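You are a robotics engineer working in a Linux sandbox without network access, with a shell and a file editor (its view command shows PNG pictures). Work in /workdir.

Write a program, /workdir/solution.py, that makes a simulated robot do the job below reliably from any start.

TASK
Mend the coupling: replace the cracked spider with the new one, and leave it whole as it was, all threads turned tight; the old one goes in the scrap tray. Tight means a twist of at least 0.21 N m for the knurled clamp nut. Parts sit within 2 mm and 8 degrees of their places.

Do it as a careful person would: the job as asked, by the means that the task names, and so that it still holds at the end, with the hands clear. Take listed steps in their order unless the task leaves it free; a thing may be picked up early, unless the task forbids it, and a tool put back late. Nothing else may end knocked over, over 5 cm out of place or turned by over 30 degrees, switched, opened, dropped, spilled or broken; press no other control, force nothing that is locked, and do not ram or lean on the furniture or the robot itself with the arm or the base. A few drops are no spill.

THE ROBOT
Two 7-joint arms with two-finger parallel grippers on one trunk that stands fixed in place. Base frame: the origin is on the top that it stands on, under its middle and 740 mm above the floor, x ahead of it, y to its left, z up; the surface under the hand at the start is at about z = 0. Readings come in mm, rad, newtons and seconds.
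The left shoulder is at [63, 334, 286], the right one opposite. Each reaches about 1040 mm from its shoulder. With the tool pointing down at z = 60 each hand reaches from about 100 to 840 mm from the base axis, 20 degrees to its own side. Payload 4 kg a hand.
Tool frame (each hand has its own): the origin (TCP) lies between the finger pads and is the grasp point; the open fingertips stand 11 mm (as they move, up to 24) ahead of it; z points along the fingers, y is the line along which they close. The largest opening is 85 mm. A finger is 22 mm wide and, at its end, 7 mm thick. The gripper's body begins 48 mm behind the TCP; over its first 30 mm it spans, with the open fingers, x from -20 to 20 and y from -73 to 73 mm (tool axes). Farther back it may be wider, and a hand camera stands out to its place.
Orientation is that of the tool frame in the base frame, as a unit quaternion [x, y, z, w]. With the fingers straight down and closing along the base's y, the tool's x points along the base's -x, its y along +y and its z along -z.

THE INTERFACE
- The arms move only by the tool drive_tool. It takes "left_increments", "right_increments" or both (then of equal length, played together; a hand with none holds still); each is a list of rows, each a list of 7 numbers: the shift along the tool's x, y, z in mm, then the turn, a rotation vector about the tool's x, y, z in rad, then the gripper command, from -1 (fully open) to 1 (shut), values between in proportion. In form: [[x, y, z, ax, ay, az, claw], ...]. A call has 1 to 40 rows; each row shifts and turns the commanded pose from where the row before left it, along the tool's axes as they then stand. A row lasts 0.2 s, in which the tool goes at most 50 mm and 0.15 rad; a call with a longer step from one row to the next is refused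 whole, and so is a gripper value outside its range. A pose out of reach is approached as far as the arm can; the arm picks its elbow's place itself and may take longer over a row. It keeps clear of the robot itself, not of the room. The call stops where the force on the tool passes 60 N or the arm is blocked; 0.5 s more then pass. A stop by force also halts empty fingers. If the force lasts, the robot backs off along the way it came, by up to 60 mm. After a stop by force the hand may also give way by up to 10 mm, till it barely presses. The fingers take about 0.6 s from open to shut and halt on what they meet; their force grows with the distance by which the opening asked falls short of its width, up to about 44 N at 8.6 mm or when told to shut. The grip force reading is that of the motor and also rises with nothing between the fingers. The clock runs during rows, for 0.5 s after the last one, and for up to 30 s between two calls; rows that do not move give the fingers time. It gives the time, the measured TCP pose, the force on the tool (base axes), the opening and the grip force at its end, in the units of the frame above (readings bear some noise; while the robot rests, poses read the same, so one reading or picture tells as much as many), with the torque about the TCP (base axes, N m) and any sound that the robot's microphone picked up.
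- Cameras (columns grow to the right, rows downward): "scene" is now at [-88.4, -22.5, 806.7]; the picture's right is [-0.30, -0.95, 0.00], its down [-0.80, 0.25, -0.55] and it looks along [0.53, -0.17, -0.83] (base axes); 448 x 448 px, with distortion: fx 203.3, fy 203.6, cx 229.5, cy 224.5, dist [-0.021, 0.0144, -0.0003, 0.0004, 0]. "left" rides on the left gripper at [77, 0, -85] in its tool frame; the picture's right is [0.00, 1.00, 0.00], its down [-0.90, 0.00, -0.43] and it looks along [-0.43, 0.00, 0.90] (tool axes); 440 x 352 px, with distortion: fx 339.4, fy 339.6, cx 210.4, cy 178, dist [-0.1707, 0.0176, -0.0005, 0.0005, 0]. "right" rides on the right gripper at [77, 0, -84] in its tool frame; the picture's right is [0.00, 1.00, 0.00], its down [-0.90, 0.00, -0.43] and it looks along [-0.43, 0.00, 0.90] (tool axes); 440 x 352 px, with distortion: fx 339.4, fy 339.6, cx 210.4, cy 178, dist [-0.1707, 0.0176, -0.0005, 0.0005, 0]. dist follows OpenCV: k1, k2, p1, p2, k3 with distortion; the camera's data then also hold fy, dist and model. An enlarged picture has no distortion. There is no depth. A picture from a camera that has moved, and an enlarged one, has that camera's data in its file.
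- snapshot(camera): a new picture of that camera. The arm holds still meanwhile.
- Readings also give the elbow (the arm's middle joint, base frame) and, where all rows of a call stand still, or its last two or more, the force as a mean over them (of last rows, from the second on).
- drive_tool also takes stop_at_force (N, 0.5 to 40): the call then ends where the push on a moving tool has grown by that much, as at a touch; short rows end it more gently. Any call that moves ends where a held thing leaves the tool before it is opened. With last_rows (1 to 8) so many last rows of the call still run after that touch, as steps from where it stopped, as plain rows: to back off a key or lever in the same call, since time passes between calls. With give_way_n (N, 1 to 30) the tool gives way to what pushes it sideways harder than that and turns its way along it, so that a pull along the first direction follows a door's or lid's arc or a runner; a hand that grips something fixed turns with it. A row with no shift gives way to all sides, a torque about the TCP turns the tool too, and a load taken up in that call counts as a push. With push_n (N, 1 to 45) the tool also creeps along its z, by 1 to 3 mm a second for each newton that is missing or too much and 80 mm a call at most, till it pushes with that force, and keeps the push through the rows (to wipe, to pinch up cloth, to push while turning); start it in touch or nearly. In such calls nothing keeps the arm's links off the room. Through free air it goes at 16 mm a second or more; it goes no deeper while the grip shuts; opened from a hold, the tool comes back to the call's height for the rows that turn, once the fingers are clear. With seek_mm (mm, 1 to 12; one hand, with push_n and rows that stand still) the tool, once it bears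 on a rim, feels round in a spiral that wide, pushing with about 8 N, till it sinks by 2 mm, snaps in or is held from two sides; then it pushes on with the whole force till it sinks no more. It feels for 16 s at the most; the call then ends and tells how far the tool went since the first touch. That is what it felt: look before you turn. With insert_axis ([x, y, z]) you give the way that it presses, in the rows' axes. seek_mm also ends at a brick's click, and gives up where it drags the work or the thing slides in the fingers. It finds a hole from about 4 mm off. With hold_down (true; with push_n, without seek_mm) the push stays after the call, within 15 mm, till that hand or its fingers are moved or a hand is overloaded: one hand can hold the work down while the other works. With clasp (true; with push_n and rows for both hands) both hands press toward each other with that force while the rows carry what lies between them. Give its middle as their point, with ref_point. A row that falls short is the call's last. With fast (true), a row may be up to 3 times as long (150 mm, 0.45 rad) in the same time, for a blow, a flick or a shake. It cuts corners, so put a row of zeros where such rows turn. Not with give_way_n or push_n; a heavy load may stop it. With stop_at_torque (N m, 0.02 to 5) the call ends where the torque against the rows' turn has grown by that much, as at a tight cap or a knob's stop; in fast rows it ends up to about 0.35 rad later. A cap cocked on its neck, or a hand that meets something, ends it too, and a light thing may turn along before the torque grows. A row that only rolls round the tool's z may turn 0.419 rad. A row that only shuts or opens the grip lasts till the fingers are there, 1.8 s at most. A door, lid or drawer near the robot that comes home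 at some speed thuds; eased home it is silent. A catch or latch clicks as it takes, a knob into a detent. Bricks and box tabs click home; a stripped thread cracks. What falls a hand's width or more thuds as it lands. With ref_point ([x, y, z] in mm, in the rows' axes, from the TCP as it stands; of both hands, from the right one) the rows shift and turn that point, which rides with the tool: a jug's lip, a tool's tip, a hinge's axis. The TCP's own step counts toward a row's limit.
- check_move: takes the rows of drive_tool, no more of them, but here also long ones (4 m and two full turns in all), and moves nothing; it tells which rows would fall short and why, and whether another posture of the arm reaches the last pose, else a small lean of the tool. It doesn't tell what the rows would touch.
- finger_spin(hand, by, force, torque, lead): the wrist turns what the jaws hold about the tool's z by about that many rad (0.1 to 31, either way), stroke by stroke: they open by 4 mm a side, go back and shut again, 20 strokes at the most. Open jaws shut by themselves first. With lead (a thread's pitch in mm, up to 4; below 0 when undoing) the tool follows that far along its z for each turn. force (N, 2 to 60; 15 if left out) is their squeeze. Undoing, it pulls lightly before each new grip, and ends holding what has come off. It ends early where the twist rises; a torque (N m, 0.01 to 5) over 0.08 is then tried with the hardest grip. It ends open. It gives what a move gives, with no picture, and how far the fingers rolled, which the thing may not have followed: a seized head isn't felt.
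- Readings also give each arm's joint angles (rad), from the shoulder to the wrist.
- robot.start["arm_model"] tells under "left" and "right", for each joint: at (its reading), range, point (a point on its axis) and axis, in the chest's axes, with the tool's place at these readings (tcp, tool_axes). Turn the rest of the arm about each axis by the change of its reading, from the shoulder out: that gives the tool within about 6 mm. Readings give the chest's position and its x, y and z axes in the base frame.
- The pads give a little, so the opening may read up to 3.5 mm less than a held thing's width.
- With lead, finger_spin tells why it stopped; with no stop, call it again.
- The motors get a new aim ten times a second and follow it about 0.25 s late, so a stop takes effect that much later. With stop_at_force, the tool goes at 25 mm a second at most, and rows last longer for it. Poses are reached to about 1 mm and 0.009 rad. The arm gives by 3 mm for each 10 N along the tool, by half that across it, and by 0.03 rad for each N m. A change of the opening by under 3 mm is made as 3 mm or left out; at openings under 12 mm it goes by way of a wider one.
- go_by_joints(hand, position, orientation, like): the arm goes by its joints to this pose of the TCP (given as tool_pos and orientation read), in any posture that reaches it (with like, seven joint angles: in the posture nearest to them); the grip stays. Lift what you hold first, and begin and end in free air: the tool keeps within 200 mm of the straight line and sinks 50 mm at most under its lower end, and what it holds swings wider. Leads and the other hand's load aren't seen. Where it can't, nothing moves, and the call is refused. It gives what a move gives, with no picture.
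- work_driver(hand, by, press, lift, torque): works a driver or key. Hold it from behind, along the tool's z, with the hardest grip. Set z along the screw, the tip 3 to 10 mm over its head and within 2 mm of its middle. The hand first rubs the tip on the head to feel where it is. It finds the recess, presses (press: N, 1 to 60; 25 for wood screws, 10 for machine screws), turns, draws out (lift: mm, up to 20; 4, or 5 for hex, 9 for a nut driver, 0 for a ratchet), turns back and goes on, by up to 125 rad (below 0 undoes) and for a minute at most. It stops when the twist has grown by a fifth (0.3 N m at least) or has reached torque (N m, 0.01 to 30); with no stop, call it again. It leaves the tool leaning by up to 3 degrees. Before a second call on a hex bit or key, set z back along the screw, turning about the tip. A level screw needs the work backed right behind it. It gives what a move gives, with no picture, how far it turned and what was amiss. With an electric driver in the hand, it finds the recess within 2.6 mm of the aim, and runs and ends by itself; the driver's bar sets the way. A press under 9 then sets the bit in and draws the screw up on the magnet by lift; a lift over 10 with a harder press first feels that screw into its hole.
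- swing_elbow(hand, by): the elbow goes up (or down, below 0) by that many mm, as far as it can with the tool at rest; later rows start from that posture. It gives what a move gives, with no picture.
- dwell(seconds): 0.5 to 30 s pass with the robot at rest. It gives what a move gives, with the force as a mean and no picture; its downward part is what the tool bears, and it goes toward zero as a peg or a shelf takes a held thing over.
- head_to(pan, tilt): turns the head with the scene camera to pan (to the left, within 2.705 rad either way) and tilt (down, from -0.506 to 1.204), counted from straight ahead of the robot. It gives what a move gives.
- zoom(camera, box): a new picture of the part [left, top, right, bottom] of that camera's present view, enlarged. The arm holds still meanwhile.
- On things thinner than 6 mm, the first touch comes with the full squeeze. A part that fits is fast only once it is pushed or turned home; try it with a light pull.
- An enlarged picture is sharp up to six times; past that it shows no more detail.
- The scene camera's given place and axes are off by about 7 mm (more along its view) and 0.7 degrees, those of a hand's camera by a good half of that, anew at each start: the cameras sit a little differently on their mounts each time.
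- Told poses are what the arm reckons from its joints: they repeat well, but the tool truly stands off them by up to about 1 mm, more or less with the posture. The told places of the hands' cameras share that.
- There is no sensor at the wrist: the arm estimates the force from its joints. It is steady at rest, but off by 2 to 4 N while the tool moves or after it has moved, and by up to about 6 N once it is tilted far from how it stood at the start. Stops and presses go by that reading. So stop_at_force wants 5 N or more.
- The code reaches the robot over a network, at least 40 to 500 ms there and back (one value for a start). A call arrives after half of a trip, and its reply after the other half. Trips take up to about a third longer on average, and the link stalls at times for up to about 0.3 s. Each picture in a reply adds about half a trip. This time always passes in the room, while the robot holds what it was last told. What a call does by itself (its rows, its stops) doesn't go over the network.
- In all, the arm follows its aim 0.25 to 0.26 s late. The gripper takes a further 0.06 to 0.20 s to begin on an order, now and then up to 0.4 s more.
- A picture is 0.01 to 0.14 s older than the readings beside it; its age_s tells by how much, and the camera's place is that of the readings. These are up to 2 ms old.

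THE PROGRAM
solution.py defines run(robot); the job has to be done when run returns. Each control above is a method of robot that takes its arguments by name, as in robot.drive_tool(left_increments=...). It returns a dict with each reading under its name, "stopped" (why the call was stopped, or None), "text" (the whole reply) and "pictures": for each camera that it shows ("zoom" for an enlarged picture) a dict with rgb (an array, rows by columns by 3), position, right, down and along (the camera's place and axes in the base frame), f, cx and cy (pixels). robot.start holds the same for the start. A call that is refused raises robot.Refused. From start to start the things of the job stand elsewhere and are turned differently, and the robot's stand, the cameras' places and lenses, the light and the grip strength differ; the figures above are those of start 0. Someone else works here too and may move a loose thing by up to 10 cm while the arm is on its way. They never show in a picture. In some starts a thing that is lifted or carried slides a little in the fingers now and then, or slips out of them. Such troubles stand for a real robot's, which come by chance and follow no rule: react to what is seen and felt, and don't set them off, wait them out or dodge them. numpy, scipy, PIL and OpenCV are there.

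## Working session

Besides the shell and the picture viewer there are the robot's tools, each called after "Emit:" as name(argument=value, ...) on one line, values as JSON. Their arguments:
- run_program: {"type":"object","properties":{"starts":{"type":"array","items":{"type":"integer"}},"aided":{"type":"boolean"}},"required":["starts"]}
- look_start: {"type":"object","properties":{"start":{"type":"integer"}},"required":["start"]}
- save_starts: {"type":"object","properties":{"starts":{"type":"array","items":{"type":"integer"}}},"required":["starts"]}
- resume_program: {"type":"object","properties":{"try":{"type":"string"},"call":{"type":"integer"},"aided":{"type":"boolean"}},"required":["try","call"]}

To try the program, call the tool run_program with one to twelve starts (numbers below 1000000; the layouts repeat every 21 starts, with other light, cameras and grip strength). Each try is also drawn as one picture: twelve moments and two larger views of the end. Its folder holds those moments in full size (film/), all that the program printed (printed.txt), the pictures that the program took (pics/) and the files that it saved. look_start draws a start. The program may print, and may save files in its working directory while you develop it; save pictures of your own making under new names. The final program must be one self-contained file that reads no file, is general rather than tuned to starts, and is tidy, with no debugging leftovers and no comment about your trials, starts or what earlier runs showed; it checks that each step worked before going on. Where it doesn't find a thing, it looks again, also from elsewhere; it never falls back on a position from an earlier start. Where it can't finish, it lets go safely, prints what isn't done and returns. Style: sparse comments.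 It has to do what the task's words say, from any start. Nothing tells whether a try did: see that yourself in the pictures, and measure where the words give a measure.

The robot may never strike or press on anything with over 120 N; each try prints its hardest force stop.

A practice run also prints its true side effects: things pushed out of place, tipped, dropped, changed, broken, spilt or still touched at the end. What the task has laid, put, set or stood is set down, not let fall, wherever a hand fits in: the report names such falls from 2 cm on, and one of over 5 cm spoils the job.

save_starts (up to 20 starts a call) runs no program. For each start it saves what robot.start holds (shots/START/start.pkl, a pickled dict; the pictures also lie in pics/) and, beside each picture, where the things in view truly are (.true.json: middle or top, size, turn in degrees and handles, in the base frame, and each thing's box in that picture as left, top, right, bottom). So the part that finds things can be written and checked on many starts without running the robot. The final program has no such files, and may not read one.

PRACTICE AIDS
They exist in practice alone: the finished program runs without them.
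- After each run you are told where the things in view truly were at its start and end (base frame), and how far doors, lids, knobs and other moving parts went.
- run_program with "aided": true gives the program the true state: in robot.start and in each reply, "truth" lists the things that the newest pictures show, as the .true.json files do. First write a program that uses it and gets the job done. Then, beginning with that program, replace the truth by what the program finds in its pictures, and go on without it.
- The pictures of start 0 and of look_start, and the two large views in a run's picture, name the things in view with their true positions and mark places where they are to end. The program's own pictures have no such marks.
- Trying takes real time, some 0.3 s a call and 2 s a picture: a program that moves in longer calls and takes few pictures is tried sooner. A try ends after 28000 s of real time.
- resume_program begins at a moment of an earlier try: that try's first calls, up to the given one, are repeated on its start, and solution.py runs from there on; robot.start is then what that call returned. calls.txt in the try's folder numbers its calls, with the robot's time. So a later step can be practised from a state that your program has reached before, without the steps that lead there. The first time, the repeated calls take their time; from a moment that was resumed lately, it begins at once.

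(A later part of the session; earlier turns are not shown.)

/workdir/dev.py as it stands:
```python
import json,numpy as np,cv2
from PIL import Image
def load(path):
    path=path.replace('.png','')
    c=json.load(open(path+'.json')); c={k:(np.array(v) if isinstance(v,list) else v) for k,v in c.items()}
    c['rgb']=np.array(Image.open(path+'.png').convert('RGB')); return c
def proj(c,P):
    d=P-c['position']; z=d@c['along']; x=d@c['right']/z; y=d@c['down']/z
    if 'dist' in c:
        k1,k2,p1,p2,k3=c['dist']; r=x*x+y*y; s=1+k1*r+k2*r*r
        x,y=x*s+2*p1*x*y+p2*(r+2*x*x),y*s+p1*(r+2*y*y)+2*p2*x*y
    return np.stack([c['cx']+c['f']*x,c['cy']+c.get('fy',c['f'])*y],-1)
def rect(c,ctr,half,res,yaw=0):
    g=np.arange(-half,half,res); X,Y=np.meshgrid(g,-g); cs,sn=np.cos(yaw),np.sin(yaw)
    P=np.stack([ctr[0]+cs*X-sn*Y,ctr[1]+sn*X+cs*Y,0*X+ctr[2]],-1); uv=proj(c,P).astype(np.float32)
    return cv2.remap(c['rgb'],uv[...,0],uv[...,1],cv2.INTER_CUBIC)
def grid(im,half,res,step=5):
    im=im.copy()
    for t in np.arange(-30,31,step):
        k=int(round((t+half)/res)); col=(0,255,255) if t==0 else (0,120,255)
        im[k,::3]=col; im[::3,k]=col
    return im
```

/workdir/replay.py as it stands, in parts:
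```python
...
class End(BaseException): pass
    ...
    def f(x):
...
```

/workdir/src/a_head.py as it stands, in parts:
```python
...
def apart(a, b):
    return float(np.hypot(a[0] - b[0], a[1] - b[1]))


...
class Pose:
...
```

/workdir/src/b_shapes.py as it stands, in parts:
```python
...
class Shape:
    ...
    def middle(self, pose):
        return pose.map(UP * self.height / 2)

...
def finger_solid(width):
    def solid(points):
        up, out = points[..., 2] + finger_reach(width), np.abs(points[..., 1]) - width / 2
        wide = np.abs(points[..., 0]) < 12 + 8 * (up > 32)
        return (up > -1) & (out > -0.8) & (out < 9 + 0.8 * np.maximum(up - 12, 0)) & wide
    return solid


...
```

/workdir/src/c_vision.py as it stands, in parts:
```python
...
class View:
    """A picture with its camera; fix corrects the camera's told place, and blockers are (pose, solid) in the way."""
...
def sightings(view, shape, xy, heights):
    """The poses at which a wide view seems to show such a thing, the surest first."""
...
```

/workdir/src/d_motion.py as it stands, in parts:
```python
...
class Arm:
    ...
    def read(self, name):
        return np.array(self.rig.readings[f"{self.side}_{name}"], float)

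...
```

```bash
cd /workdir && cat src/f_handling.py src/g_job.py
```

```text
# ---------------------------------------------------------------- taking and setting down

ARM_TURNS = np.arange(6) * PI / 3
ANY_TURNS = np.arange(24) * PI / 12
# The hand leans about the line along which the fingers close; below 0 the camera is underneath.
LEANS = (-0.61, -0.48, -0.35, -0.2, 0.0, 0.2, 0.35, 0.5, 0.62)
LEAN_RANGE = (-0.61, 0.96)
SPARE = 18.0


def leaning(angle):
    return Pose(np.zeros(3), rot([0, angle, 0]))


def band_for(part, lean):
    return part.bands[0 if abs(lean) < PI / 2 else -1]


def grip_on(part, turn=0.0, lean=0.0):
    """The hand's pose in the frame of the part that it holds."""
    width, middle, least = band_for(part, lean)
    tip = Pose.flat((0, 0), middle, turn) * leaning(lean) * Pose.flat((0, 0), -8)
    if abs(lean) < PI / 2:
        tip = tip.raised(max(0.0, least + 11 * abs(np.sin(lean)) - tip.p[2]))
    return tip * Pose.flat((0, 0), finger_reach(width))


def fingertips(hand, opening):
    return hand.map(hand_balls(opening)[:4, :3])


def clear_of(ground, hand, width):
    """How far the hand has to rise for its fingertips to stay off the ground."""
    return max(0.0, ground + 5.5 - fingertips(hand, width)[:, 2].min())


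def grasps(part, pose):
    """Yields the ways to grip a part as it lies: the turn and lean against the part, and the hand's pose."""
    up = pose.R[2]
    level_turn = np.arctan2(up[1], up[0]) if 0.15 < pose.tilt < PI - 0.15 else 0.0
    for turn in ARM_TURNS + PI / 2 if part in (OLD, NEW) else ANY_TURNS + level_turn:
        across, along = up[:2] @ unit(turn + PI / 2), up[:2] @ unit(turn)
        upright = np.arctan2(along, up[2])
        leans = [wrap(upright + lean) for lean in LEANS if abs(upright + lean) > 0.12] + [0.0] * int(pose.tilt < 0.62)
        for lean in leans if abs(across) < 0.45 else []:
            yield turn, lean, pose * grip_on(part, turn, lean)


class Handling(Bench):
    def __init__(self, robot):
        super().__init__(robot)
        self.bad_spots = []

    def best_grasp(self, part, taker, view, failed):
        """The arm, the hand's pose and the width to grip. A square grip is best, or else one that can right the part."""
        pose, options = self.known[part], []
        mounted = self.on_mandrel(pose)
        for turn, lean, hand in grasps(part, pose):
            width = band_for(part, lean)[0]
            rise = clear_of(part.foot(pose), hand, width)
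            hand = hand.raised(rise)
            cost = 25 * (lean != 0) + 150 * abs(lean - np.clip(lean, *LEAN_RANGE)) + 2 * rise
            cost += 90 * abs(hand.R[2, 1]) + 70 * sum(close_to(hand, other, 20, 0.4) for other in failed)
            if part is HUB and lean == 0:
                cost += 7 * abs(wrap(SCREW_AT - turn - PI))
                cost += 80 * (not self.fitter.reaches(self.seat(HUB) * grip_on(HUB, turn), 0.3))
            if mounted:
                cost += 200 * (lean != 0)
            elif view:
                lanes = [(x, side * (width / 2 + y), -finger_reach(width + SPARE))
                         for x in (-10, 0, 10) for side in (-1, 1) for y in (3, 8, 13, 17)]
                cost += 300 * footing(view, part, pose, hand.map(np.array(lanes)))
            for arm in self.arms:
                strain = self.strain(arm, hand, width + SPARE, at_stand=mounted, but=part)
                options.append((cost + strain + 45 * (arm is not taker), arm, hand, width))
        choice = self.choose(options, 55)
        if not choice:
            raise Trouble(f"the {part.name} lies out of reach")
        return choice

    def look_for_screw(self, arm):
        for roll in (1.0, 2.4, 3.8, 5.2):
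            if HUB in self.known and self.face(arm, self.known[HUB].p, 140, roll=roll):
                view = self.sight(arm, HUB)
                if HUB in self.known and screw_bearing(view, self.known[HUB]) is not None:
                    return

    def close_in(self, arm, part, hand, width):
        """Goes down round a part and grips it, or else comes up again."""
        pose = self.known[part]
        arm.line(hand.raised(pose.map(part.points)[:, 2].max() + 12 - fingertips(hand, width)[:, 2].min()))
        arm.feel(hand, step=4.0)
        if arm.pose.p[2] < hand.p[2] + 3.5 and arm.take(part, arm.pose.inverse() * pose, width):
            return True
        arm.jaws(max(arm.width + 8, width + SPARE) if not arm.opening else arm.opening)
        arm.line(hand.raised(55))
        return False

    def pick(self, part, taker):
        """Lifts a part, with that hand if it can. The fingers go down only once a last look finds it as expected."""
        failed, view, steady, screw_sought = [], None, False, part is not HUB or part in self.stack
        for _ in range(20):
            if part in self.stack and not steady:
                self.known[part] = self.seat(part)
            elif part not in self.known:
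                view, steady = self.find(part), False
            arm, hand, width = self.best_grasp(part, taker, view, failed)
            hovering = close_to(arm.aim, hand.raised(55), 10, 0.3) and arm.opening == width + SPARE
            if hovering and steady:
                if self.close_in(arm, part, hand, width):
                    self.lift(arm)
                    return arm
                failed.append(hand)
                steady = False
                continue
            if not hovering:
                self.use(arm)
                arm.jaws(width + SPARE)
                arm.travel(hand.raised(55))
            if part in self.stack:
                steady = self.sight_stand(arm)
                continue
            before = self.known[part]
            view = self.sight(arm, part)
            pose = self.known.get(part)
            steady = pose is not None and close_to(pose, before, 3.5, 0.2)
            if steady and not screw_sought and pose.tilt < 0.1 and screw_bearing(view, pose) is None:
                self.look_for_screw(arm)
                steady, screw_sought = False, True
        raise Trouble(f"the {part.name} could not be taken")

    def lift(self, arm):
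        part, pose = arm.held, arm.pose * arm.grip
        self.known.pop(part, None)
        self.hints[part] = pose.p
        was_on = part in self.stack
        if was_on:
            self.stack.remove(part)
        if not self.on_mandrel(pose):
            arm.line(arm.aim.raised(30), 15.0)
        elif arm.feel(arm.aim.raised(max(2.0, STUD_TOP + 5 - pose.p[2])), step=5.0, force=14.0):
            arm.feel(arm.aim.raised(pose.p[2] - (arm.pose * arm.grip).p[2]))
            arm.jaws(part.width + SPARE)
            self.stack += [part] * was_on
            raise Trouble(f"the {part.name} does not lift off")
        arm.line(arm.aim.raised(max(0.0, TRAVEL - arm.aim.p[2])))

    def fetch(self, part, taker):
        """Gets a part into that hand, upright and square to the fingers, by way of a free spot if need be."""
        for _ in range(7):
            arm = self.pick(part, taker)
            if arm is taker and arm.grip.tilt < 0.15:
                return
            self.set_aside(arm, taker)
        raise Trouble(f"the {part.name} does not sit right in the fingers")

    def free_spot(self, arms):
        xy = self.top.plan.xy
        things = [(at, radius + 35) for at, radius in BODY] + [(at, 68) for at in [self.stand.p] + self.top.posts]
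        things += [(pose.p, 62 if shape is TRAY else shape.radius + 8) for shape, pose in self.known.items()]
        things += [(at, 30) for at in self.bad_spots]
        room = np.min([self.top.room, xy[..., 0] - 60] + [np.linalg.norm(xy - at[:2], axis=2) - r for at, r in things], 0)
        merit = np.minimum(room, 62) - 0.05 * np.linalg.norm(xy - self.stand.p[:2], axis=2)
        for arm in arms:
            far = np.linalg.norm(xy - arm.shoulder[:2], axis=2)
            merit[(far < 280) | (far > 650)] -= 100
        return xy[np.unravel_index(merit.argmax(), merit.shape)]

    def ways_down(self, arm, spot, cost):
        """Yields poses of the hand that lay the held part at a spot, as nearly upright as the hand can lean."""
        part, grip = arm.held, arm.grip
        square = np.arctan2(-grip.R[0, 2], grip.R[2, 2])
        leans = np.r_[np.clip(square + np.array([0, -0.15, 0.15]), *LEAN_RANGE), np.clip(square, -0.3, [0.5, 0.8])]
        for lean in np.unique(leans):
            for turn in ANY_TURNS:
                tipped = rot(UP * turn) @ grip.R.T @ leaning(lean - square).R @ grip.R
                hand = part.resting(tipped, spot, spot[2]) * grip.inverse()
                hand = hand.raised(clear_of(spot[2] - 1.5, hand, arm.span))
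                total = 200 * abs(lean - square) + self.strain(arm, hand, arm.span + 12) + cost(hand)
                if abs(lean - square) > 0.7:
                    next_grip = Pose(hand.p + UP * 8, hand.R) * leaning(LEAN_RANGE[0] - lean)
                    total += min(150, self.strain(arm, next_grip, arm.span + SPARE))
                yield total, arm, hand

    def set_down(self, arm, spot, cost):
        """Lowers the held part onto a spot. Tells whether it met the ground there."""
        part = arm.held
        for measured in range(4):
            choice = self.choose(self.ways_down(arm, spot, cost), 40)
            if not choice:
                return False
            hand = choice[1]
            if measured and close_to(arm.aim, hand.raised(40), 15, 0.35):
                break
            arm.travel(hand.raised(40))
            self.sight_grip(arm)
        arm.line(hand.raised(28))
        touched = arm.feel(hand.raised(7), step=5.0) or arm.feel(hand.raised(-8))
        if not touched or arm.pose.p[2] > hand.p[2] + 6:
            arm.line(hand.raised(40))
            return False
        self.known[part] = hand * arm.grip
        self.hints[part] = self.known[part].p
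        arm.jaws(arm.span + 12)
        arm.line(arm.aim.raised(60))
        return True

    def set_aside(self, arm, taker=None):
        def crowding(hand):
            return 2 * max(0, 20 - self.top.room_at(fingertips(hand, arm.span + 12)).min())

        for _ in range(5):
            spot = self.free_spot({arm, taker or arm})
            if self.set_down(arm, np.r_[spot, 0], crowding):
                return
            self.bad_spots.append(spot)
        raise Trouble("there is no free spot on the work top")

    def slide_on(self, arm, turns, depth):
        """Lowers the held part over the mandrel, till its foot is at that depth."""
        part, hover = arm.held, STUD_TOP + 10 - depth

        def hand_for(turn):
            if part is HUB and NEW in self.known:
                turn += wrap(self.known[NEW].yaw - self.seat(NEW).yaw, PI / 3)
            return Pose.flat(self.stand.p, depth, self.seat(part).yaw + turn) * arm.grip.inverse()

        for _ in range(5):
            choice = self.choose([(self.strain(arm, hand_for(turn), part.width + SPARE, at_stand=True), arm,
                                   hand_for(turn), turn) for turn in turns], hover)
            if not choice:
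                break
            turn = choice[2]
            arm.travel(hand_for(turn).raised(hover + 5) * Pose.flat((35, 0), 0))
            self.sight_grip(arm)
            if arm.grip.tilt > 0.15:
                break
            if not self.sight_stand(arm):
                continue
            hand = hand_for(turn)
            arm.line(hand.raised(hover))
            arm.line(hand.raised(hover - 5))
            for twist in (0.0, 0.06, -0.06):
                goal = hand.turned(twist)
                if twist:
                    arm.drive(straight(arm.aim, goal.raised(arm.pose.p[2] - hand.p[2] + 2.5)))
                arm.feel(goal.raised(-6))
                short = arm.pose.p[2] - hand.p[2]
                if short < 2.0:
                    return
                if depth + short > 80:
                    break
            arm.feel(hand.raised(hover), step=5.0, force=14.0)
        raise Trouble(f"the {part.name} does not go onto the coupling")


# ---------------------------------------------------------------- the job

TIGHT = 0.21
NUT_GRIP = grip_on(NUT)


class Job(Handling):
    def grip_nut(self, arm, foot, roll):
        """Takes a new grip on the nut, whose foot is at that height."""
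        hand = arm.over(self.stand.p, foot + NUT_GRIP.p[2], roll)
        arm.jaws(NUT.width + 13)
        if arm.aim.p[2] > hand.p[2] + 10:
            arm.line(hand.raised(22))
            if arm.feel(hand, step=4.0) and arm.pose.p[2] > hand.p[2] + 3:
                raise Trouble("the fingers do not get round the nut")
        else:
            arm.move(arm.rolling(roll - arm.roll(arm.aim), 0.38))
            arm.line(hand)
        if not arm.take(NUT, NUT_GRIP.inverse(), NUT.width):
            raise Trouble("the fingers missed the nut")

    def stroke(self, arm, roll, **options):
        """Turns the nut to that roll of the hand. Gives how far it rose by that, and whether the turn was stopped."""
        start = arm.roll(arm.aim)
        arm.drive([arm.aim.raised(np.sign(roll - start))])
        stopped = arm.drive(arm.rolling(roll - start), **options)
        return (arm.roll(arm.aim) - start) * PITCH / (2 * PI), bool(stopped)

    def nut_holds(self, arm):
        """A light pull tells whether the nut is on its thread."""
        before = arm.pose.p[2]
        arm.drive([arm.aim.raised(2.5)])
        if arm.pose.p[2] > before + 1.2:
            return False
        arm.drive([arm.aim.raised(-2.5)])
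        return True

    def unscrew(self):
        arm = self.fitter
        self.use(arm)
        self.visit_stand(arm, ROLLS[0])
        foot = self.known[NUT].p[2]
        for _ in range(16):
            self.grip_nut(arm, min(foot, NUT_FREE), ROLLS[0])
            foot += self.stroke(arm, ROLLS[1])[0]
            if not self.nut_holds(arm):
                self.lift(arm)
                return arm
        raise Trouble("the nut does not come off")

    def find_lost(self, part):
        if part not in self.stack and part not in self.known:
            self.find(part)
        if part is NUT and part not in self.stack and self.on_mandrel(self.known[NUT]):
            self.stack.append(NUT)

    def take_off(self, part):
        self.find_lost(part)
        if part is NUT and part in self.stack:
            self.set_aside(self.unscrew())
        elif part in self.stack or apart(self.known[part].p, self.stand.p) < 100:
            self.set_aside(self.pick(part, self.fitter))

    def scrap_old_spider(self):
        if TRAY not in self.hints:
            self.find_tray(None)
        arm = self.arm_for(self.hints[TRAY], 26)
        self.fetch(OLD, arm)
        tray = self.find_tray(arm)
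        if not self.set_down(arm, tray.p + UP * 4, lambda hand: 40 * abs(np.cos(hand.yaw - tray.yaw))):
            raise Trouble("the cracked spider does not get into the tray")
        view = self.sight(arm, OLD)
        pose = self.known.get(OLD)
        if pose is None or pose.p[2] > 12 or is_yellow(view.colours(pose.map(ring(34, 0, 24)[:, :3]))).mean() < 0.4:
            raise Trouble("the cracked spider does not lie in the tray")

    def put_on(self, part):
        arm = self.fitter
        self.fetch(part, arm)
        self.slide_on(arm, ARM_TURNS if part is NEW else [0.0], part.seat)
        arm.jaws(part.width + SPARE)
        self.check_seat(arm, part)

    def check_seat(self, arm, part):
        """Looks whether the part sits in its place; if not, it counts as loose."""
        self.known[part], self.hints[part] = self.seat(part), self.stand.p
        self.face(arm, self.stand.p, 150)
        self.sight(arm, part)
        pose = self.known.get(part)
        if pose is None or pose.p[2] > part.seat + 3 or not close_to(pose, self.seat(part), 6, 0.11):
            raise Trouble(f"the {part.name} does not sit right")
        self.stack.append(part)

    def twist(self, arm, count):
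        """The twist after each of some short turns; a single reading is too unsteady."""
        readings = []
        for _ in range(count):
            arm.drive(arm.rolling(-0.06))
            readings.append(arm.read("ft_torque")[2])
        return readings

    def is_tight(self, arm):
        """Turns the nut finger tight, and compares the twist with what the empty hand reads."""
        loaded = np.mean(self.twist(arm, 14)[4:])
        arm.jaws(NUT.width + 13)
        return loaded > 0.08 and loaded - np.mean(self.twist(arm, 8)) > TIGHT + 0.02

    def start_thread(self, arm):
        self.fetch(NUT, arm)
        self.slide_on(arm, ANY_TURNS, NUT_FREE)
        self.stack.append(NUT)
        foot = NUT_FREE
        for _ in range(3):
            self.grip_nut(arm, foot, ROLLS[1])
            rise, _ = self.stroke(arm, ROLLS[0])
            if self.nut_holds(arm):
                return foot + rise
            arm.feel(arm.aim.raised(-6))
        self.lift(arm)
        raise Trouble("the nut does not take on its thread")

    def screw_on(self):
        arm = self.fitter
        self.find_lost(NUT)
        if NUT in self.stack:
            self.use(arm)
            self.visit_stand(arm, ROLLS[1])
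            foot = self.known[NUT].p[2]
        else:
            foot = self.start_thread(arm)
        stiff = False
        for _ in range(20):
            self.grip_nut(arm, max(foot, NUT.seat), ROLLS[1])
            if not stiff and foot > NUT.seat - 0.6:
                rise, stiff = self.stroke(arm, ROLLS[0], stop_at_torque=0.25)
                foot += rise
            elif self.is_tight(arm):
                return self.check_nut(arm)
            else:
                foot, stiff = max(foot - 0.15, NUT.seat), False
        raise Trouble("the nut does not get tight")

    def check_nut(self, arm):
        """Two views give the nut's height. A nut that is tight but stands high comes off again."""
        views = []
        for roll in (4.4, 1.8):
            self.face(arm, self.stand.p, 150, roll=roll)
            views.append(arm.photo(self.stand.p + UP * 105, 36))
        nut, _ = surest(fit(views, NUT, self.seat(NUT).raised(rise), UPRIGHT) for rise in (0, 3, 6))
        if nut.p[2] > NUT.seat + 1.2:
            self.set_aside(self.unscrew())
            raise Trouble("the nut jams before it is down")

    def recover(self, trouble):
        """Brings the hands up after a mishap, and sets aside what they still hold."""
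        if isinstance(trouble, Dropped):
            self.hints[trouble.part] = trouble.place
        for arm in self.arms:
            if arm.held in self.stack or not arm.held and not arm.opening:
                arm.jaws(max(arm.width, NUT.width) + 14)
            if arm.aim.p[2] < TRAVEL - 1:
                arm.feel(arm.aim.raised(TRAVEL - arm.aim.p[2]), step=5.0, force=14.0)
            if isinstance(trouble, Stuck) and arm is trouble.arm:
                arm.untwist()
            if arm.held:
                self.set_aside(arm)

    def attempt(self, step, *arguments):
        trouble = None
        for _ in range(8):
            try:
                if trouble:
                    self.recover(trouble)
                return step(*arguments)
            except Trouble as error:
                trouble = error
                print(f"Trouble: {error}.")
        raise trouble

    def let_go(self):
        """Lowers whatever is still held till it rests on something, and takes the hands away."""
        for arm in self.arms:
            if arm.held and arm.held not in self.stack:
                arm.feel(arm.aim.raised(15 - arm.aim.p[2]), step=3.0)
            arm.jaws(max(arm.width + 14, arm.opening))
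            arm.line(arm.aim.raised(max(0.0, TRAVEL - arm.aim.p[2])))
        self.park()


def run(robot):
    job = Job(robot)
    steps = [("find the coupling", job.survey),
             ("take off the nut", job.take_off, NUT),
             ("take off the hub", job.take_off, HUB),
             ("put the cracked spider in the scrap tray", job.scrap_old_spider),
             ("fit the new spider", job.put_on, NEW),
             ("fit the hub", job.put_on, HUB),
             ("tighten the nut", job.screw_on)]
    try:
        while steps:
            job.attempt(*steps[0][1:])
            steps.pop(0)
        print("The coupling is mended.")
    except Trouble:
        print("Not done: " + "; ".join(name for name, *_ in steps) + ".")
    try:
        job.attempt(job.let_go)
    except Trouble:
        print("The hands could not be taken away.")
```

```bash
cd /workdir && cat build.py harness.py replay.py x_drop.py tst.py; cat /tmp/tm.py /tmp/tw.py; cat /tmp/pics.py /tmp/show.py; ls runs; nproc
```

```text
import glob,sys
src=''.join(open(f).read() for f in sorted(glob.glob('/workdir/src/[a-z]_*.py')))
if len(sys.argv)>1:
    resume=sys.argv[2:4] if len(sys.argv)>3 and sys.argv[2]!='-' else None
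    src+=f'\n\n_RESUME={resume!r}\n'+open('/workdir/harness.py').read()
    if len(sys.argv)>4: src+=open(sys.argv[4]).read()
open('/workdir/solution.py','w').write(src)
compile(src,'solution.py','exec'); print(len(src.split('\n')),'lines')
import pickle as _pickle, traceback as _tb, gzip as _gzip
_run = run
class _Rec:
    def __init__(s, robot):
        s.robot, s.Refused, s.start, s.old = robot, robot.Refused, robot.start, []
        if _RESUME:
            log = _pickle.load(_gzip.open(f'/workdir/runs/{_RESUME[0]}/rec.pkl.gz'))
            s.start, s.old = log[0][2], log[1:int(_RESUME[1]) + 1]
        s.log = [('start', {}, s.start)]
    def __getattr__(s, name):
        def call(**k):
            if s.old:
                was, k0, r = s.old.pop(0)
                assert was == name, (len(s.log), was, name)
                k = k0
            else:
                try:
                    r = getattr(s.robot, name)(**k)
                except s.Refused as e:
                    s.log.append((name, k, {'refused': str(e)}))
                    raise
            s.log.append((name, k, r))
            return r
        return call
def run(robot):
    rec = _Rec(robot)
    try:
        _run(rec)
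    except Exception:
        print(_tb.format_exc()[-700:])
    finally:
        _pickle.dump(rec.log, _gzip.open('rec.pkl.gz', 'wb', compresslevel=1))
        print('calls', len(rec.log) - 1, 'clock', rec.log[-1][2].get('clock'))
"""replay.py RUN [cur] [from] [to]: trace a recorded run, with its own code or (cur) the current one."""
import sys,gzip,pickle,glob,functools,time
import numpy as np
np.set_printoptions(precision=1,suppress=True,linewidth=200)
def load_log(run): return pickle.load(gzip.open(f'/workdir/runs/{run}/rec.pkl.gz'))
class End(BaseException): pass
def code(run,cur):
    if cur: return ''.join(open(f).read() for f in sorted(glob.glob('/workdir/src/[a-z]_*.py')))
    return open(f'/workdir/runs/{run}/solution.py').read().split('\n_RESUME=')[0]
def replay(run,cur=False,lo=0,hi=10**9,calls=False,hook=None,quiet=False):
    log=load_log(run); G={'__name__':'sol'}; exec(compile(code(run,cur),'sol','exec'),G)
    class Robot:
        class Refused(Exception): pass
        start=log[0][2]; n=0
        def __getattr__(s,name):
            def call(**k):
                Robot.n+=1
                if Robot.n>=len(log) or Robot.n>hi: raise End('end')
                was,k0,r=log[Robot.n]
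                if was!=name: raise End(f'diverged at {Robot.n}: {was} vs {name}')
                if 'refused' in r: raise Robot.Refused(r['refused'])
                if name=='drive_tool':
                    key=[x for x in k0 if 'incre' in x][0]; h=key.split('_')[0]
                    if key not in k or abs(len(k[key])-len(k0[key]))>2: raise End(f'diverged at {Robot.n}: rows')
                    if calls or r['stopped']:
                        a=np.array(k0[key]); ex=[l for l in r['text'].split('\n') if not l.startswith(('clock','left_','right_','chest','head','stopped'))]
                        say(f"    {h[0]} n{len(a)} d{a[:,:3].sum(0)} r{a[:,5].sum():.2f} -> {np.array(r[h+'_tool_pos'])} F{np.array(r[h+'_force'])} T{r[h+'_ft_torque'][2]} w{r[h+'_width']} {(r['stopped'] or '')[:75]} {str(ex)[:120] if ex else ''}")
                return r
            return call
    def say(t):
        if lo<=Robot.n and not quiet: print(f"{Robot.n:3d} {log[min(Robot.n,len(log)-1)][2].get('clock',0) or 0:5.0f}",t)
    Pose=G['Pose']
    def f(x):
        if isinstance(x,Pose): return f"{x.p} y{np.degrees(x.yaw):.1f} t{np.degrees(x.tilt):.1f}"
        if isinstance(x,(G['Shape'],)): return x.name
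        if isinstance(x,G['Arm']): return x.side
        if isinstance(x,(float,np.floating)): return f'{x:.2f}'
        if isinstance(x,(tuple,list)): return '('+', '.join(f(y) for y in x[:(14 if isinstance(x[0],float) else 3 if isinstance(x,tuple) else 1)])+')'
        if isinstance(x,np.ndarray): return str(x) if x.size<5 else '[..]'
        if isinstance(x,(bool,np.bool_,int,str)) or x is None: return str(x)
        return '_'
    names={'nut':'clamp nut','hub':'upper coupling hub','new spider':'new spider','cracked spider':'cracked spider','stand':'coupling stand','lower hub':'coupling stand','scrap tray':'scrap tray'}
    def true(shape):
        for t in log[Robot.n][2].get('truth',[]):
            if names.get(shape.name,'?') in t['name']: return f" TRUE {t.get('centre')} y{t['yaw']} t{t.get('tilt')}"
        return ''
    depth=[0]
    def trace_fn(name):
        fn=G[name]
        def w(*a,**k):
            depth[0]+=1
            try: r=fn(*a,**k)
            finally: depth[0]-=1
            if not depth[0]:
                sh=[x for x in a if isinstance(x,G['Shape'])]
                say(f"  {name} {sh[0].name if sh else ''} -> {f(r)}{true(sh[0]) if sh else ''}")
                if hook: hook(G,Robot.n,name,a,r,log)
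            return r
        G[name]=w
    for n in ('refine','locate','rated','fit_camera','refine_held'):
        if n in G: trace_fn(n)
    skip={'on_mandrel','is_lookalike','grip_nut','stroke','find_lost','seat','clearance','strain','arm_for','overview','guesses','search','park','use','face','nut_holds','__init__','work','attempt'}
    def trace_m(cls,name):
        fn=getattr(cls,name)
        def w(s,*a,**k):
            if name in ('best_grasp','free_spot','twist','is_tight'):
                r=fn(s,*a,**k); say(f"  {name} -> {f(r)}"); return r
            if not name.startswith('sight'): say(f"{name} {' '.join(f(x) for x in a)}")
            try: r=fn(s,*a,**k)
            except G['Trouble'] as e:
                if not getattr(e,'told',0): say(f"!!! TROUBLE in {name}: {e}"); e.told=1
                raise
            if name=='sight_grip': say(f"  grip {f(a[0].grip)}")
            if name=='survey': say(f"  stand {f(s.stand)} hub_turn {np.degrees(s.hub_turn):.0f} head {s.head_error} back {s.top.back}")
            G['_job']=s
            return r
        setattr(cls,name,w)
    for c in ('Bench','Handling','Job'):
        if c in G:
            for n,v in list(vars(G[c]).items()):
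                if callable(v) and n not in skip and not isinstance(v,staticmethod): trace_m(G[c],n)
    try: G['run'](Robot())
    except End as e:
        if not quiet: print(e)
    return G,log
if __name__=='__main__':
    a=sys.argv[1:]; n=[int(x) for x in a[1:] if x.isdigit()]
    replay(a[0],'cur' in a,*(n or [0]),calls='calls' in a)

def _run(robot):
    job = Job(robot)
    rng = np.random.default_rng(int(abs(robot.start['right_tool_pos'][0]) * 10))
    for arm in job.arms:
        rest = arm.shoulder[:2] + (320, np.sign(arm.shoulder[1]) * 170)
        goal = arm.over(rest, 330, PI)
        s = -np.sign(arm.shoulder[1])
        job.rig.call('go_by_joints', hand=arm.side, position=goal.p.tolist(), orientation=Rotation.from_matrix(goal.R @ FLIP).as_quat().tolist(),
                     like=[float(s * arm.bearing(rest)), 0.15, 0, 1.55, 0, 1.45, 0])
        arm.aim = arm.pose
    for rows in ([[0, 0, 30, 0, 0, 0, -1]], [[0, 0, 30, 0, 0, 0, -1], [-600, 0, 0, 0, 0, 0, -1]], [[0, 0, 0, 0, 0, 3.0, -1], [0, 0, 0, 0, 0, 2.0, -1]], [[300, 0, 0, 0, 0, 0, -1]]):
        job.rig.call('check_move', right_increments=rows)
    for step in [(job.survey,), (job.take_off, NUT), (job.take_off, HUB)]:
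        job.attempt(*step)
    names = {NUT: 'knurled clamp nut', HUB: 'upper coupling hub', NEW: 'new spider'}
    place = {}
    def note():
        for t in job.rig.readings.get('truth', []):
            for part, n in names.items():
                if t['name'] == n: place[part] = np.array(t['centre'])
    job.park()
    job.rig.call('snapshot', camera='scene'); note()
    for k in range(15):
        part = [NUT, HUB, NEW, NUT, HUB][k % 5]
        try:
            c = place[part]
            if c[2] < -5 or c[0] > job.top.back - 30: continue
            arm = job.arm_for(c, 30)
            if not arm.reaches(arm.over(c, 30, PI)): continue
            job.known.clear()
            job.use(arm)
            arm.jaws(OPEN if part is not NUT else 55)
            cost, hand = cheapest((job.strain(arm, h, arm.opening) + rng.uniform(0, 5), h) for h in [arm.over(c, max(c[2] + 14, 27), r) for r in np.arange(0.9, 5.4, 0.3)])
            if cost == np.inf: continue
            arm.travel(hand.raised(50)); arm.feel(hand, step=4.0); arm.jaws(0.0)
            arm.line(arm.aim.raised(60))
            job.known = {p: Pose.flat(x, 0) for p, x in place.items() if p is not part}
            spot = job.free_spot([arm]); job.known.clear()
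            spot = spot + (job.stand.p[:2] - spot) * rng.uniform(0, 0.4)
            hand = arm.over(spot, rng.uniform(130, 170), rng.uniform(2, 4.3)) * Pose([0, 0, 0], rot([rng.uniform(-.1, .1), rng.uniform(-0.6, 0.6), 0]))
            arm.travel(hand); arm.jaws(OPEN)
            job.park()
            job.rig.call('snapshot', camera='scene'); note()
            c = place[part]
            arm = job.arm_for(c, 150); job.use(arm); arm.jaws(OPEN)
            if job.face(arm, c + rng.normal(0, 20, 3), 260, back=-35): arm.photo(c); note()
            c = place[part]
            for roll in rng.uniform(1, 2.6) + np.array([0, 2.2]):
                if job.face(arm, c + rng.normal(0, 4, 3), 150, roll=roll): arm.photo(c + rng.normal(0, 3, 3), 50); note()
        except Trouble as e:
            print(k, str(e)[:40])
            try: job.recover(e)
            except Trouble: pass
import glob,sys,json,time
import numpy as np,cv2
from PIL import Image
from dev import load
src=''.join(open(f).read() for f in sorted(glob.glob('/workdir/src/[a-c]_*.py')))
exec(src)
def draw(view,shape,pose,k=2):
    im=cv2.resize(view.rgb.astype(np.uint8),None,fx=k,fy=k,interpolation=cv2.INTER_CUBIC)
    seen=view.sees(shape,pose)
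    for u,v in view.project(pose.map(shape.points[seen])):
        cv2.circle(im,(int(round(((u+.5)*k-.5)*16)),int(round(((v+.5)*k-.5)*16))),20,(0,255,255),-1,cv2.LINE_AA,4)
    return im
def tile(ims,cols,out='/tmp/m.png',scale=1):
    h=max(i.shape[0] for i in ims);w=max(i.shape[1] for i in ims);M=np.zeros((h*((len(ims)+cols-1)//cols),w*cols,3),np.uint8)
    for k,i in enumerate(ims): M[(k//cols)*h:(k//cols)*h+i.shape[0],(k%cols)*w:(k%cols)*w+i.shape[1]]=i
    Image.fromarray(cv2.resize(M,None,fx=scale,fy=scale,interpolation=cv2.INTER_AREA)).save(out)
def truth(s): return {t['name']:t for t in json.load(open(f'/workdir/shots/{s}/pics/000_scene.true.json'))['things']}
np.set_printoptions(precision=2,suppress=True,linewidth=170)
import sys; sys.path[:0]=['/workdir','/tmp']
from tst import *
import pickle
D=pickle.load(open('/workdir/drops.pkl','rb'))
def view(d): return View(d['pic'],Pose(*d['fix']),[(Pose(*d['hand']),finger_solid(d['width']))])
ims=[]
for i,d in enumerate(D):
    t=d['truth']
    if not d['half'] or not t: continue
    part=globals()[d['part']]; v=view(d); t0=time.time()
    rng=np.random.default_rng(i)
    pose,score=measure(v,part,Pose.flat(np.array(t['centre'][:2])+rng.uniform(-9,9,2),0))
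    err=part.middle(pose)-t['centre']; tt=t['tilt'] if part is not NEW else min(t['tilt'],180-t['tilt'])
    bad=np.abs(err).max()>3 or abs(np.degrees(pose.tilt)-tt)>5
    print(i,d['part'],f"true t{t['tilt']} got t{np.degrees(pose.tilt):.0f} err{err.round(1)} s{score:.2f} {time.time()-t0:.1f}s",'BAD' if bad else '')
    if bad: im=draw(v,part,pose,1); cv2.putText(im,str(i),(3,20),0,0.7,(0,255,255),2); ims.append(im)
if ims: tile(ims[:12],4,scale=0.85)
import sys; sys.path[:0]=['/workdir','/tmp']
from tst import *
import pickle
D=pickle.load(open('/workdir/drops.pkl','rb'))
def view(d): return View(d['pic'],Pose(*d['fix']),[(Pose(*d['hand']),finger_solid(d['width']))])
def cands(v,part,mid):
    level=level_poses(part,mid,6)
    out=[]
    for starts in (level,[part.resting(p.R@FLIP,mid,6) for p in level]):
        out+=[rated(v,part,p,UPRIGHT) for p in match(v,part,starts,135)]
    return sorted(out,key=lambda r:-r[1])
for i,d in enumerate(D):
    t=d['truth']
    if d['half'] or not t: continue
    part=globals()[d['part']]; v=view(d); t0=time.time()
    c=cands(v,part,d['point'][:2]+np.random.default_rng(i).uniform(-60,60,2))
    print(i,d['part'],t['tilt'],' '.join(f"{'*' if apart(part.middle(p),t['centre'])<15 else ''}{s:.2f}" for p,s in c),f'{time.time()-t0:.1f}s')
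import gzip,pickle,sys,numpy as np,cv2
from PIL import Image
def pic(run,n,cache={}):
    if run not in cache: cache[run]=pickle.load(gzip.open(f'/workdir/runs/{run}/rec.pkl.gz'))
    return list(cache[run][n][2]['pictures'].values())[-1]
def tile(ims,cols,out='/tmp/m.png',scale=1):
    h=max(i.shape[0] for i in ims);w=max(i.shape[1] for i in ims);M=np.zeros((h*((len(ims)+cols-1)//cols),w*cols,3),np.uint8)
    for k,i in enumerate(ims): M[(k//cols)*h:(k//cols)*h+i.shape[0],(k%cols)*w:(k%cols)*w+i.shape[1]]=i
    Image.fromarray(cv2.resize(M,None,fx=scale,fy=scale,interpolation=cv2.INTER_AREA)).save(out)
if __name__=='__main__':
    ims=[]
    for a in sys.argv[3:]:
        run,n=a.split(':'); im=np.array(pic(run,int(n))['rgb'],np.uint8).copy(); cv2.putText(im,a,(3,14),0,0.45,(0,255,255),1); ims.append(im)
    tile(ims,int(sys.argv[1]),scale=float(sys.argv[2]))
import gzip,pickle,numpy as np,sys
np.set_printoptions(precision=2,suppress=True,linewidth=200)
def show(run,lo,hi,full=()):
    log=pickle.load(gzip.open(f'/workdir/runs/{run}/rec.pkl.gz'))
    print('==',run)
    for n in range(lo,min(hi,len(log))):
        name,k,r=log[n]
        if name!='drive_tool': print(n,name); continue
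        key=[x for x in k if 'incre' in x][0]; h=key.split('_')[0]; a=np.array(k[key])
        ex=[l for l in r['text'].split('\n') if not l.startswith(('clock','left_','right_','chest','head','stopped','left joints allow','right joints allow'))]
        print(n,h,len(a),np.array(r[h+'_tool_pos']),np.array(r[h+'_joint angles']),r[h+'_width'],(r['stopped'] or '')[:60],str(ex)[:260] if ex else '')
        if n in full: print(r['text'])
if __name__=='__main__': show(sys.argv[1],int(sys.argv[2]),int(sys.argv[3]))
002_start0
003_start0
004_start0
005_start0
006_start0
007_start0
008_start11
008_start14
008_start15
008_start18
008_start5
008_start9
009_start0
010_start10
010_start15
010_start2
010_start6
011_start22
011_start24
011_start25
011_start26
011_start28
011_start29
011_start30
011_start32
011_start33
011_start34
011_start35
011_start39
012_start25
012_start29
012_start30
012_start33
012_start34
012_start39
2
```

```bash
cd /workdir && python3 - <<'E'
s=open('replay.py').read()
s=s.replace("for n in ('refine','locate','rated','fit_camera','refine_held'):","for n in ('refine','locate','rated','fit_camera','refine_held','measure','sightings'):")
s=s.replace("'work','attempt'}","'work','attempt','choose','ways_down'}")
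s=s.replace("if isinstance(x,(tuple,list)): return '('+', '.join(f(y) for y in x[:(14 if isinstance(x[0],float) else 3 if isinstance(x,tuple) else 1)])+')'","if isinstance(x,(tuple,list)): return '('+', '.join(f(y) for y in x[:(14 if len(x) and isinstance(x[0],float) else 3)])+')'")
open('replay.py','w').write(s)
E
cat > /tmp/tw.py <<'E'
import sys; sys.path[:0]=['/workdir','/tmp']
from tst import *
import pickle
D=pickle.load(open('/workdir/drops.pkl','rb'))
def view(d): return View(d['pic'],Pose(*d['fix']),[(Pose(*d['hand']),finger_solid(d['width']))])
for i,d in enumerate(D):
    t=d['truth']
    if d['half'] or not t: continue
    part=globals()[d['part']]; v=view(d); t0=time.time()
    c=sightings(v,part,d['point'][:2]+np.random.default_rng(i).uniform(-60,60,2),[0,14])
    print(i,d['part'],t['tilt'],' '.join(f"{'*' if apart(part.middle(p),t['centre'])<15 else '-'}" for p in c),f'{time.time()-t0:.1f}s')
E
(time python3 /tmp/tw.py) > /tmp/tw.out 2>&1 &
(time python3 /tmp/tm.py) > /tmp/tm.out 2>&1; wait; cat /tmp/tw.out; cat /tmp/tm.out
```

```text
0 NUT 180 * 0.6s
6 NUT 180 * 0.4s
9 HUB 171 * 2.8s
12 NUT 180 * 0.4s
15 HUB 0 * 2.8s
18 NUT 180 * 0.4s
21 HUB 35 * 3.1s
27 NUT 0 * 0.3s
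30 NUT 90 * 0.5s
32 HUB 0 * 2.8s
37 NUT 29 * 0.4s
44 NEW 180 * 0.5s
47 NEW 180 * 0.6s
50 HUB 180 * - 2.8s
53 NUT 0 * 0.4s
56 HUB 180 * - 2.7s
59 NEW 0 * 0.6s
62 NEW 0 * 0.8s
65 NEW 0 * 0.6s
68 NUT 180 * - 0.5s
71 HUB 0 * - 2.7s
74 NUT 180 * 0.4s
98 NUT 0 * 0.4s
101 HUB 0 * 2.9s
104 NEW 0 * 0.5s
107 NUT 0 * 0.3s
110 HUB 180 * 2.9s
113 NUT 34 * 0.4s
116 NEW 0 * 0.5s
119 HUB 180 * - 3.0s
125 NUT 180 * 0.5s

real	0m40.350s
user	0m33.101s
sys	0m5.712s
1 NUT true t180 got t180 err[ 0.1  0.3 -0.4] s0.95 0.1s 
2 NUT true t180 got t179 err[ 0.1  0.1 -0.4] s0.95 0.3s 
7 NUT true t180 got t180 err[ 0.2  0.2 -0.4] s0.92 0.2s 
8 NUT true t180 got t179 err[ 0.   0.3 -0.3] s0.89 0.2s 
10 HUB true t171 got t171 err[ 0.4  0.8 -0.1] s0.93 0.4s 
11 HUB true t171 got t171 err[-0.1  0.9 -0.7] s0.98 0.7s 
13 NUT true t180 got t179 err[-0.1  1.1 -0.3] s0.95 0.1s 
14 NUT true t180 got t180 err[-0.2  1.  -0.4] s0.97 0.1s 
16 HUB true t0 got t0 err[-0.3  0.7 -0.4] s0.77 0.5s 
17 HUB true t0 got t2 err[-0.8  0.8  0.4] s0.77 0.5s 
19 NUT true t180 got t179 err[ 0.5  0.3 -0.3] s0.91 0.1s 
20 NUT true t180 got t180 err[ 0.   0.3 -0.5] s0.95 0.1s 
22 HUB true t35 got t34 err[0.6 0.3 1. ] s0.86 4.6s 
23 HUB true t35 got t34 err[0.6 0.9 1.3] s0.83 4.6s 
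28 NUT true t0 got t1 err[ 0.5  0.8 -0.5] s0.97 0.2s 
29 NUT true t0 got t0 err[ 0.3  0.5 -0.5] s0.95 0.2s 
31 NUT true t90 got t90 err[ 1.  -2.  -0.1] s0.69 2.1s 
33 HUB true t0 got t1 err[ 0.6 -0.5  0. ] s0.77 0.5s 
38 NUT true t29 got t29 err[ 0.1 -1.   0.4] s0.98 0.2s 
39 NUT true t29 got t28 err[-0.5 -0.9  0.3] s0.97 0.2s 
45 NEW true t180 got t0 err[-0.1 -0.9  0.2] s0.99 0.2s 
46 NEW true t180 got t0 err[-0.6 -1.   0.2] s0.98 0.3s 
48 NEW true t180 got t0 err[-0.7 -1.1  0.2] s0.98 0.2s 
49 NEW true t180 got t0 err[-0.6 -0.9  0.3] s0.98 0.2s 
51 HUB true t180 got t180 err[-0.6 -0.8 -0.7] s0.90 0.5s 
52 HUB true t180 got t179 err[-0.8 -0.6 -0.5] s0.94 0.5s 
54 NUT true t0 got t1 err[ 1.  -0.9 -0.4] s0.93 0.1s 
55 NUT true t0 got t1 err[ 0.8 -1.3 -0.3] s0.98 0.2s 
57 HUB true t180 got t180 err[ 0.8 -0.1 -0.2] s0.87 0.5s 
58 HUB true t180 got t179 err[ 0.5 -0.4 -0.1] s0.89 0.5s 
60 NEW true t0 got t0 err[ 1.  -0.   0.2] s0.99 0.2s 
61 NEW true t0 got t0 err[ 0.8 -0.3  0.4] s0.98 0.2s 
63 NEW true t0 got t0 err[ 0.6 -0.2  0.2] s0.98 0.2s 
64 NEW true t0 got t0 err[-0.1 -0.1  0.5] s1.00 0.2s 
66 NEW true t0 got t0 err[0.7 0.1 0.1] s1.00 0.2s 
67 NEW true t0 got t0 err[0.7 0.1 0.2] s0.99 0.2s 
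69 NUT true t180 got t179 err[-0.7  0.8 -0.3] s0.95 0.2s 
70 NUT true t180 got t179 err[-1.3  1.2 -0.3] s0.92 0.2s 
72 HUB true t0 got t1 err[-0.5  0.5  0. ] s0.77 0.5s 
73 HUB true t0 got t0 err[-1.3  0.4 -0.3] s0.90 0.5s 
75 NUT true t180 got t179 err[-0.8 -0.1 -0.3] s0.90 0.1s 
76 NUT true t180 got t179 err[-1.4  0.1 -0.3] s0.93 0.1s 
99 NUT true t0 got t1 err[ 0.2  0.2 -0.5] s0.97 0.1s 
100 NUT true t0 got t0 err[ 0.5  0.3 -0.5] s0.99 0.1s 
102 HUB true t0 got t1 err[-0.2 -0.4 -0.2] s0.79 0.5s 
103 HUB true t0 got t0 err[-0.3  0.1 -0.4] s0.81 0.5s 
105 NEW true t0 got t0 err[-0.6 -0.3  0.1] s0.99 0.1s 
106 NEW true t0 got t0 err[-0.3  0.   0.1] s0.97 0.2s 
108 NUT true t0 got t1 err[-0.4 -0.2 -0.5] s0.90 0.1s 
109 NUT true t0 got t1 err[-0.4  0.2 -0.5] s0.98 0.1s 
111 HUB true t180 got t180 err[ 0.7 -0.4  0.4] s0.83 0.5s 
112 HUB true t180 got t180 err[ 1.2  0.1 -0.1] s0.85 0.5s 
114 NUT true t34 got t35 err[-0.1 -0.3  0.2] s0.98 1.9s 
115 NUT true t34 got t35 err[-0.   0.3 -0.2] s0.95 2.0s 
117 NEW true t0 got t1 err[ 0.4 -0.6  0.3] s0.97 0.1s 
118 NEW true t0 got t0 err[0.3 0.2 0.2] s0.95 0.2s 
120 HUB true t180 got t179 err[-0.2 -0.1 -0.6] s0.87 0.5s 
121 HUB true t180 got t180 err[ 0.5  0.3 -0.7] s0.96 0.5s 
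126 NUT true t180 got t179 err[-0.5 -0.2 -0.3] s0.93 0.1s 
127 NUT true t180 got t179 err[-0.2 -0.  -0.3] s0.93 0.2s 

real	0m31.966s
user	0m30.575s
sys	0m0.297s
```

```bash
cd /workdir && python3 build.py dev
```

```text
1600 lines
```

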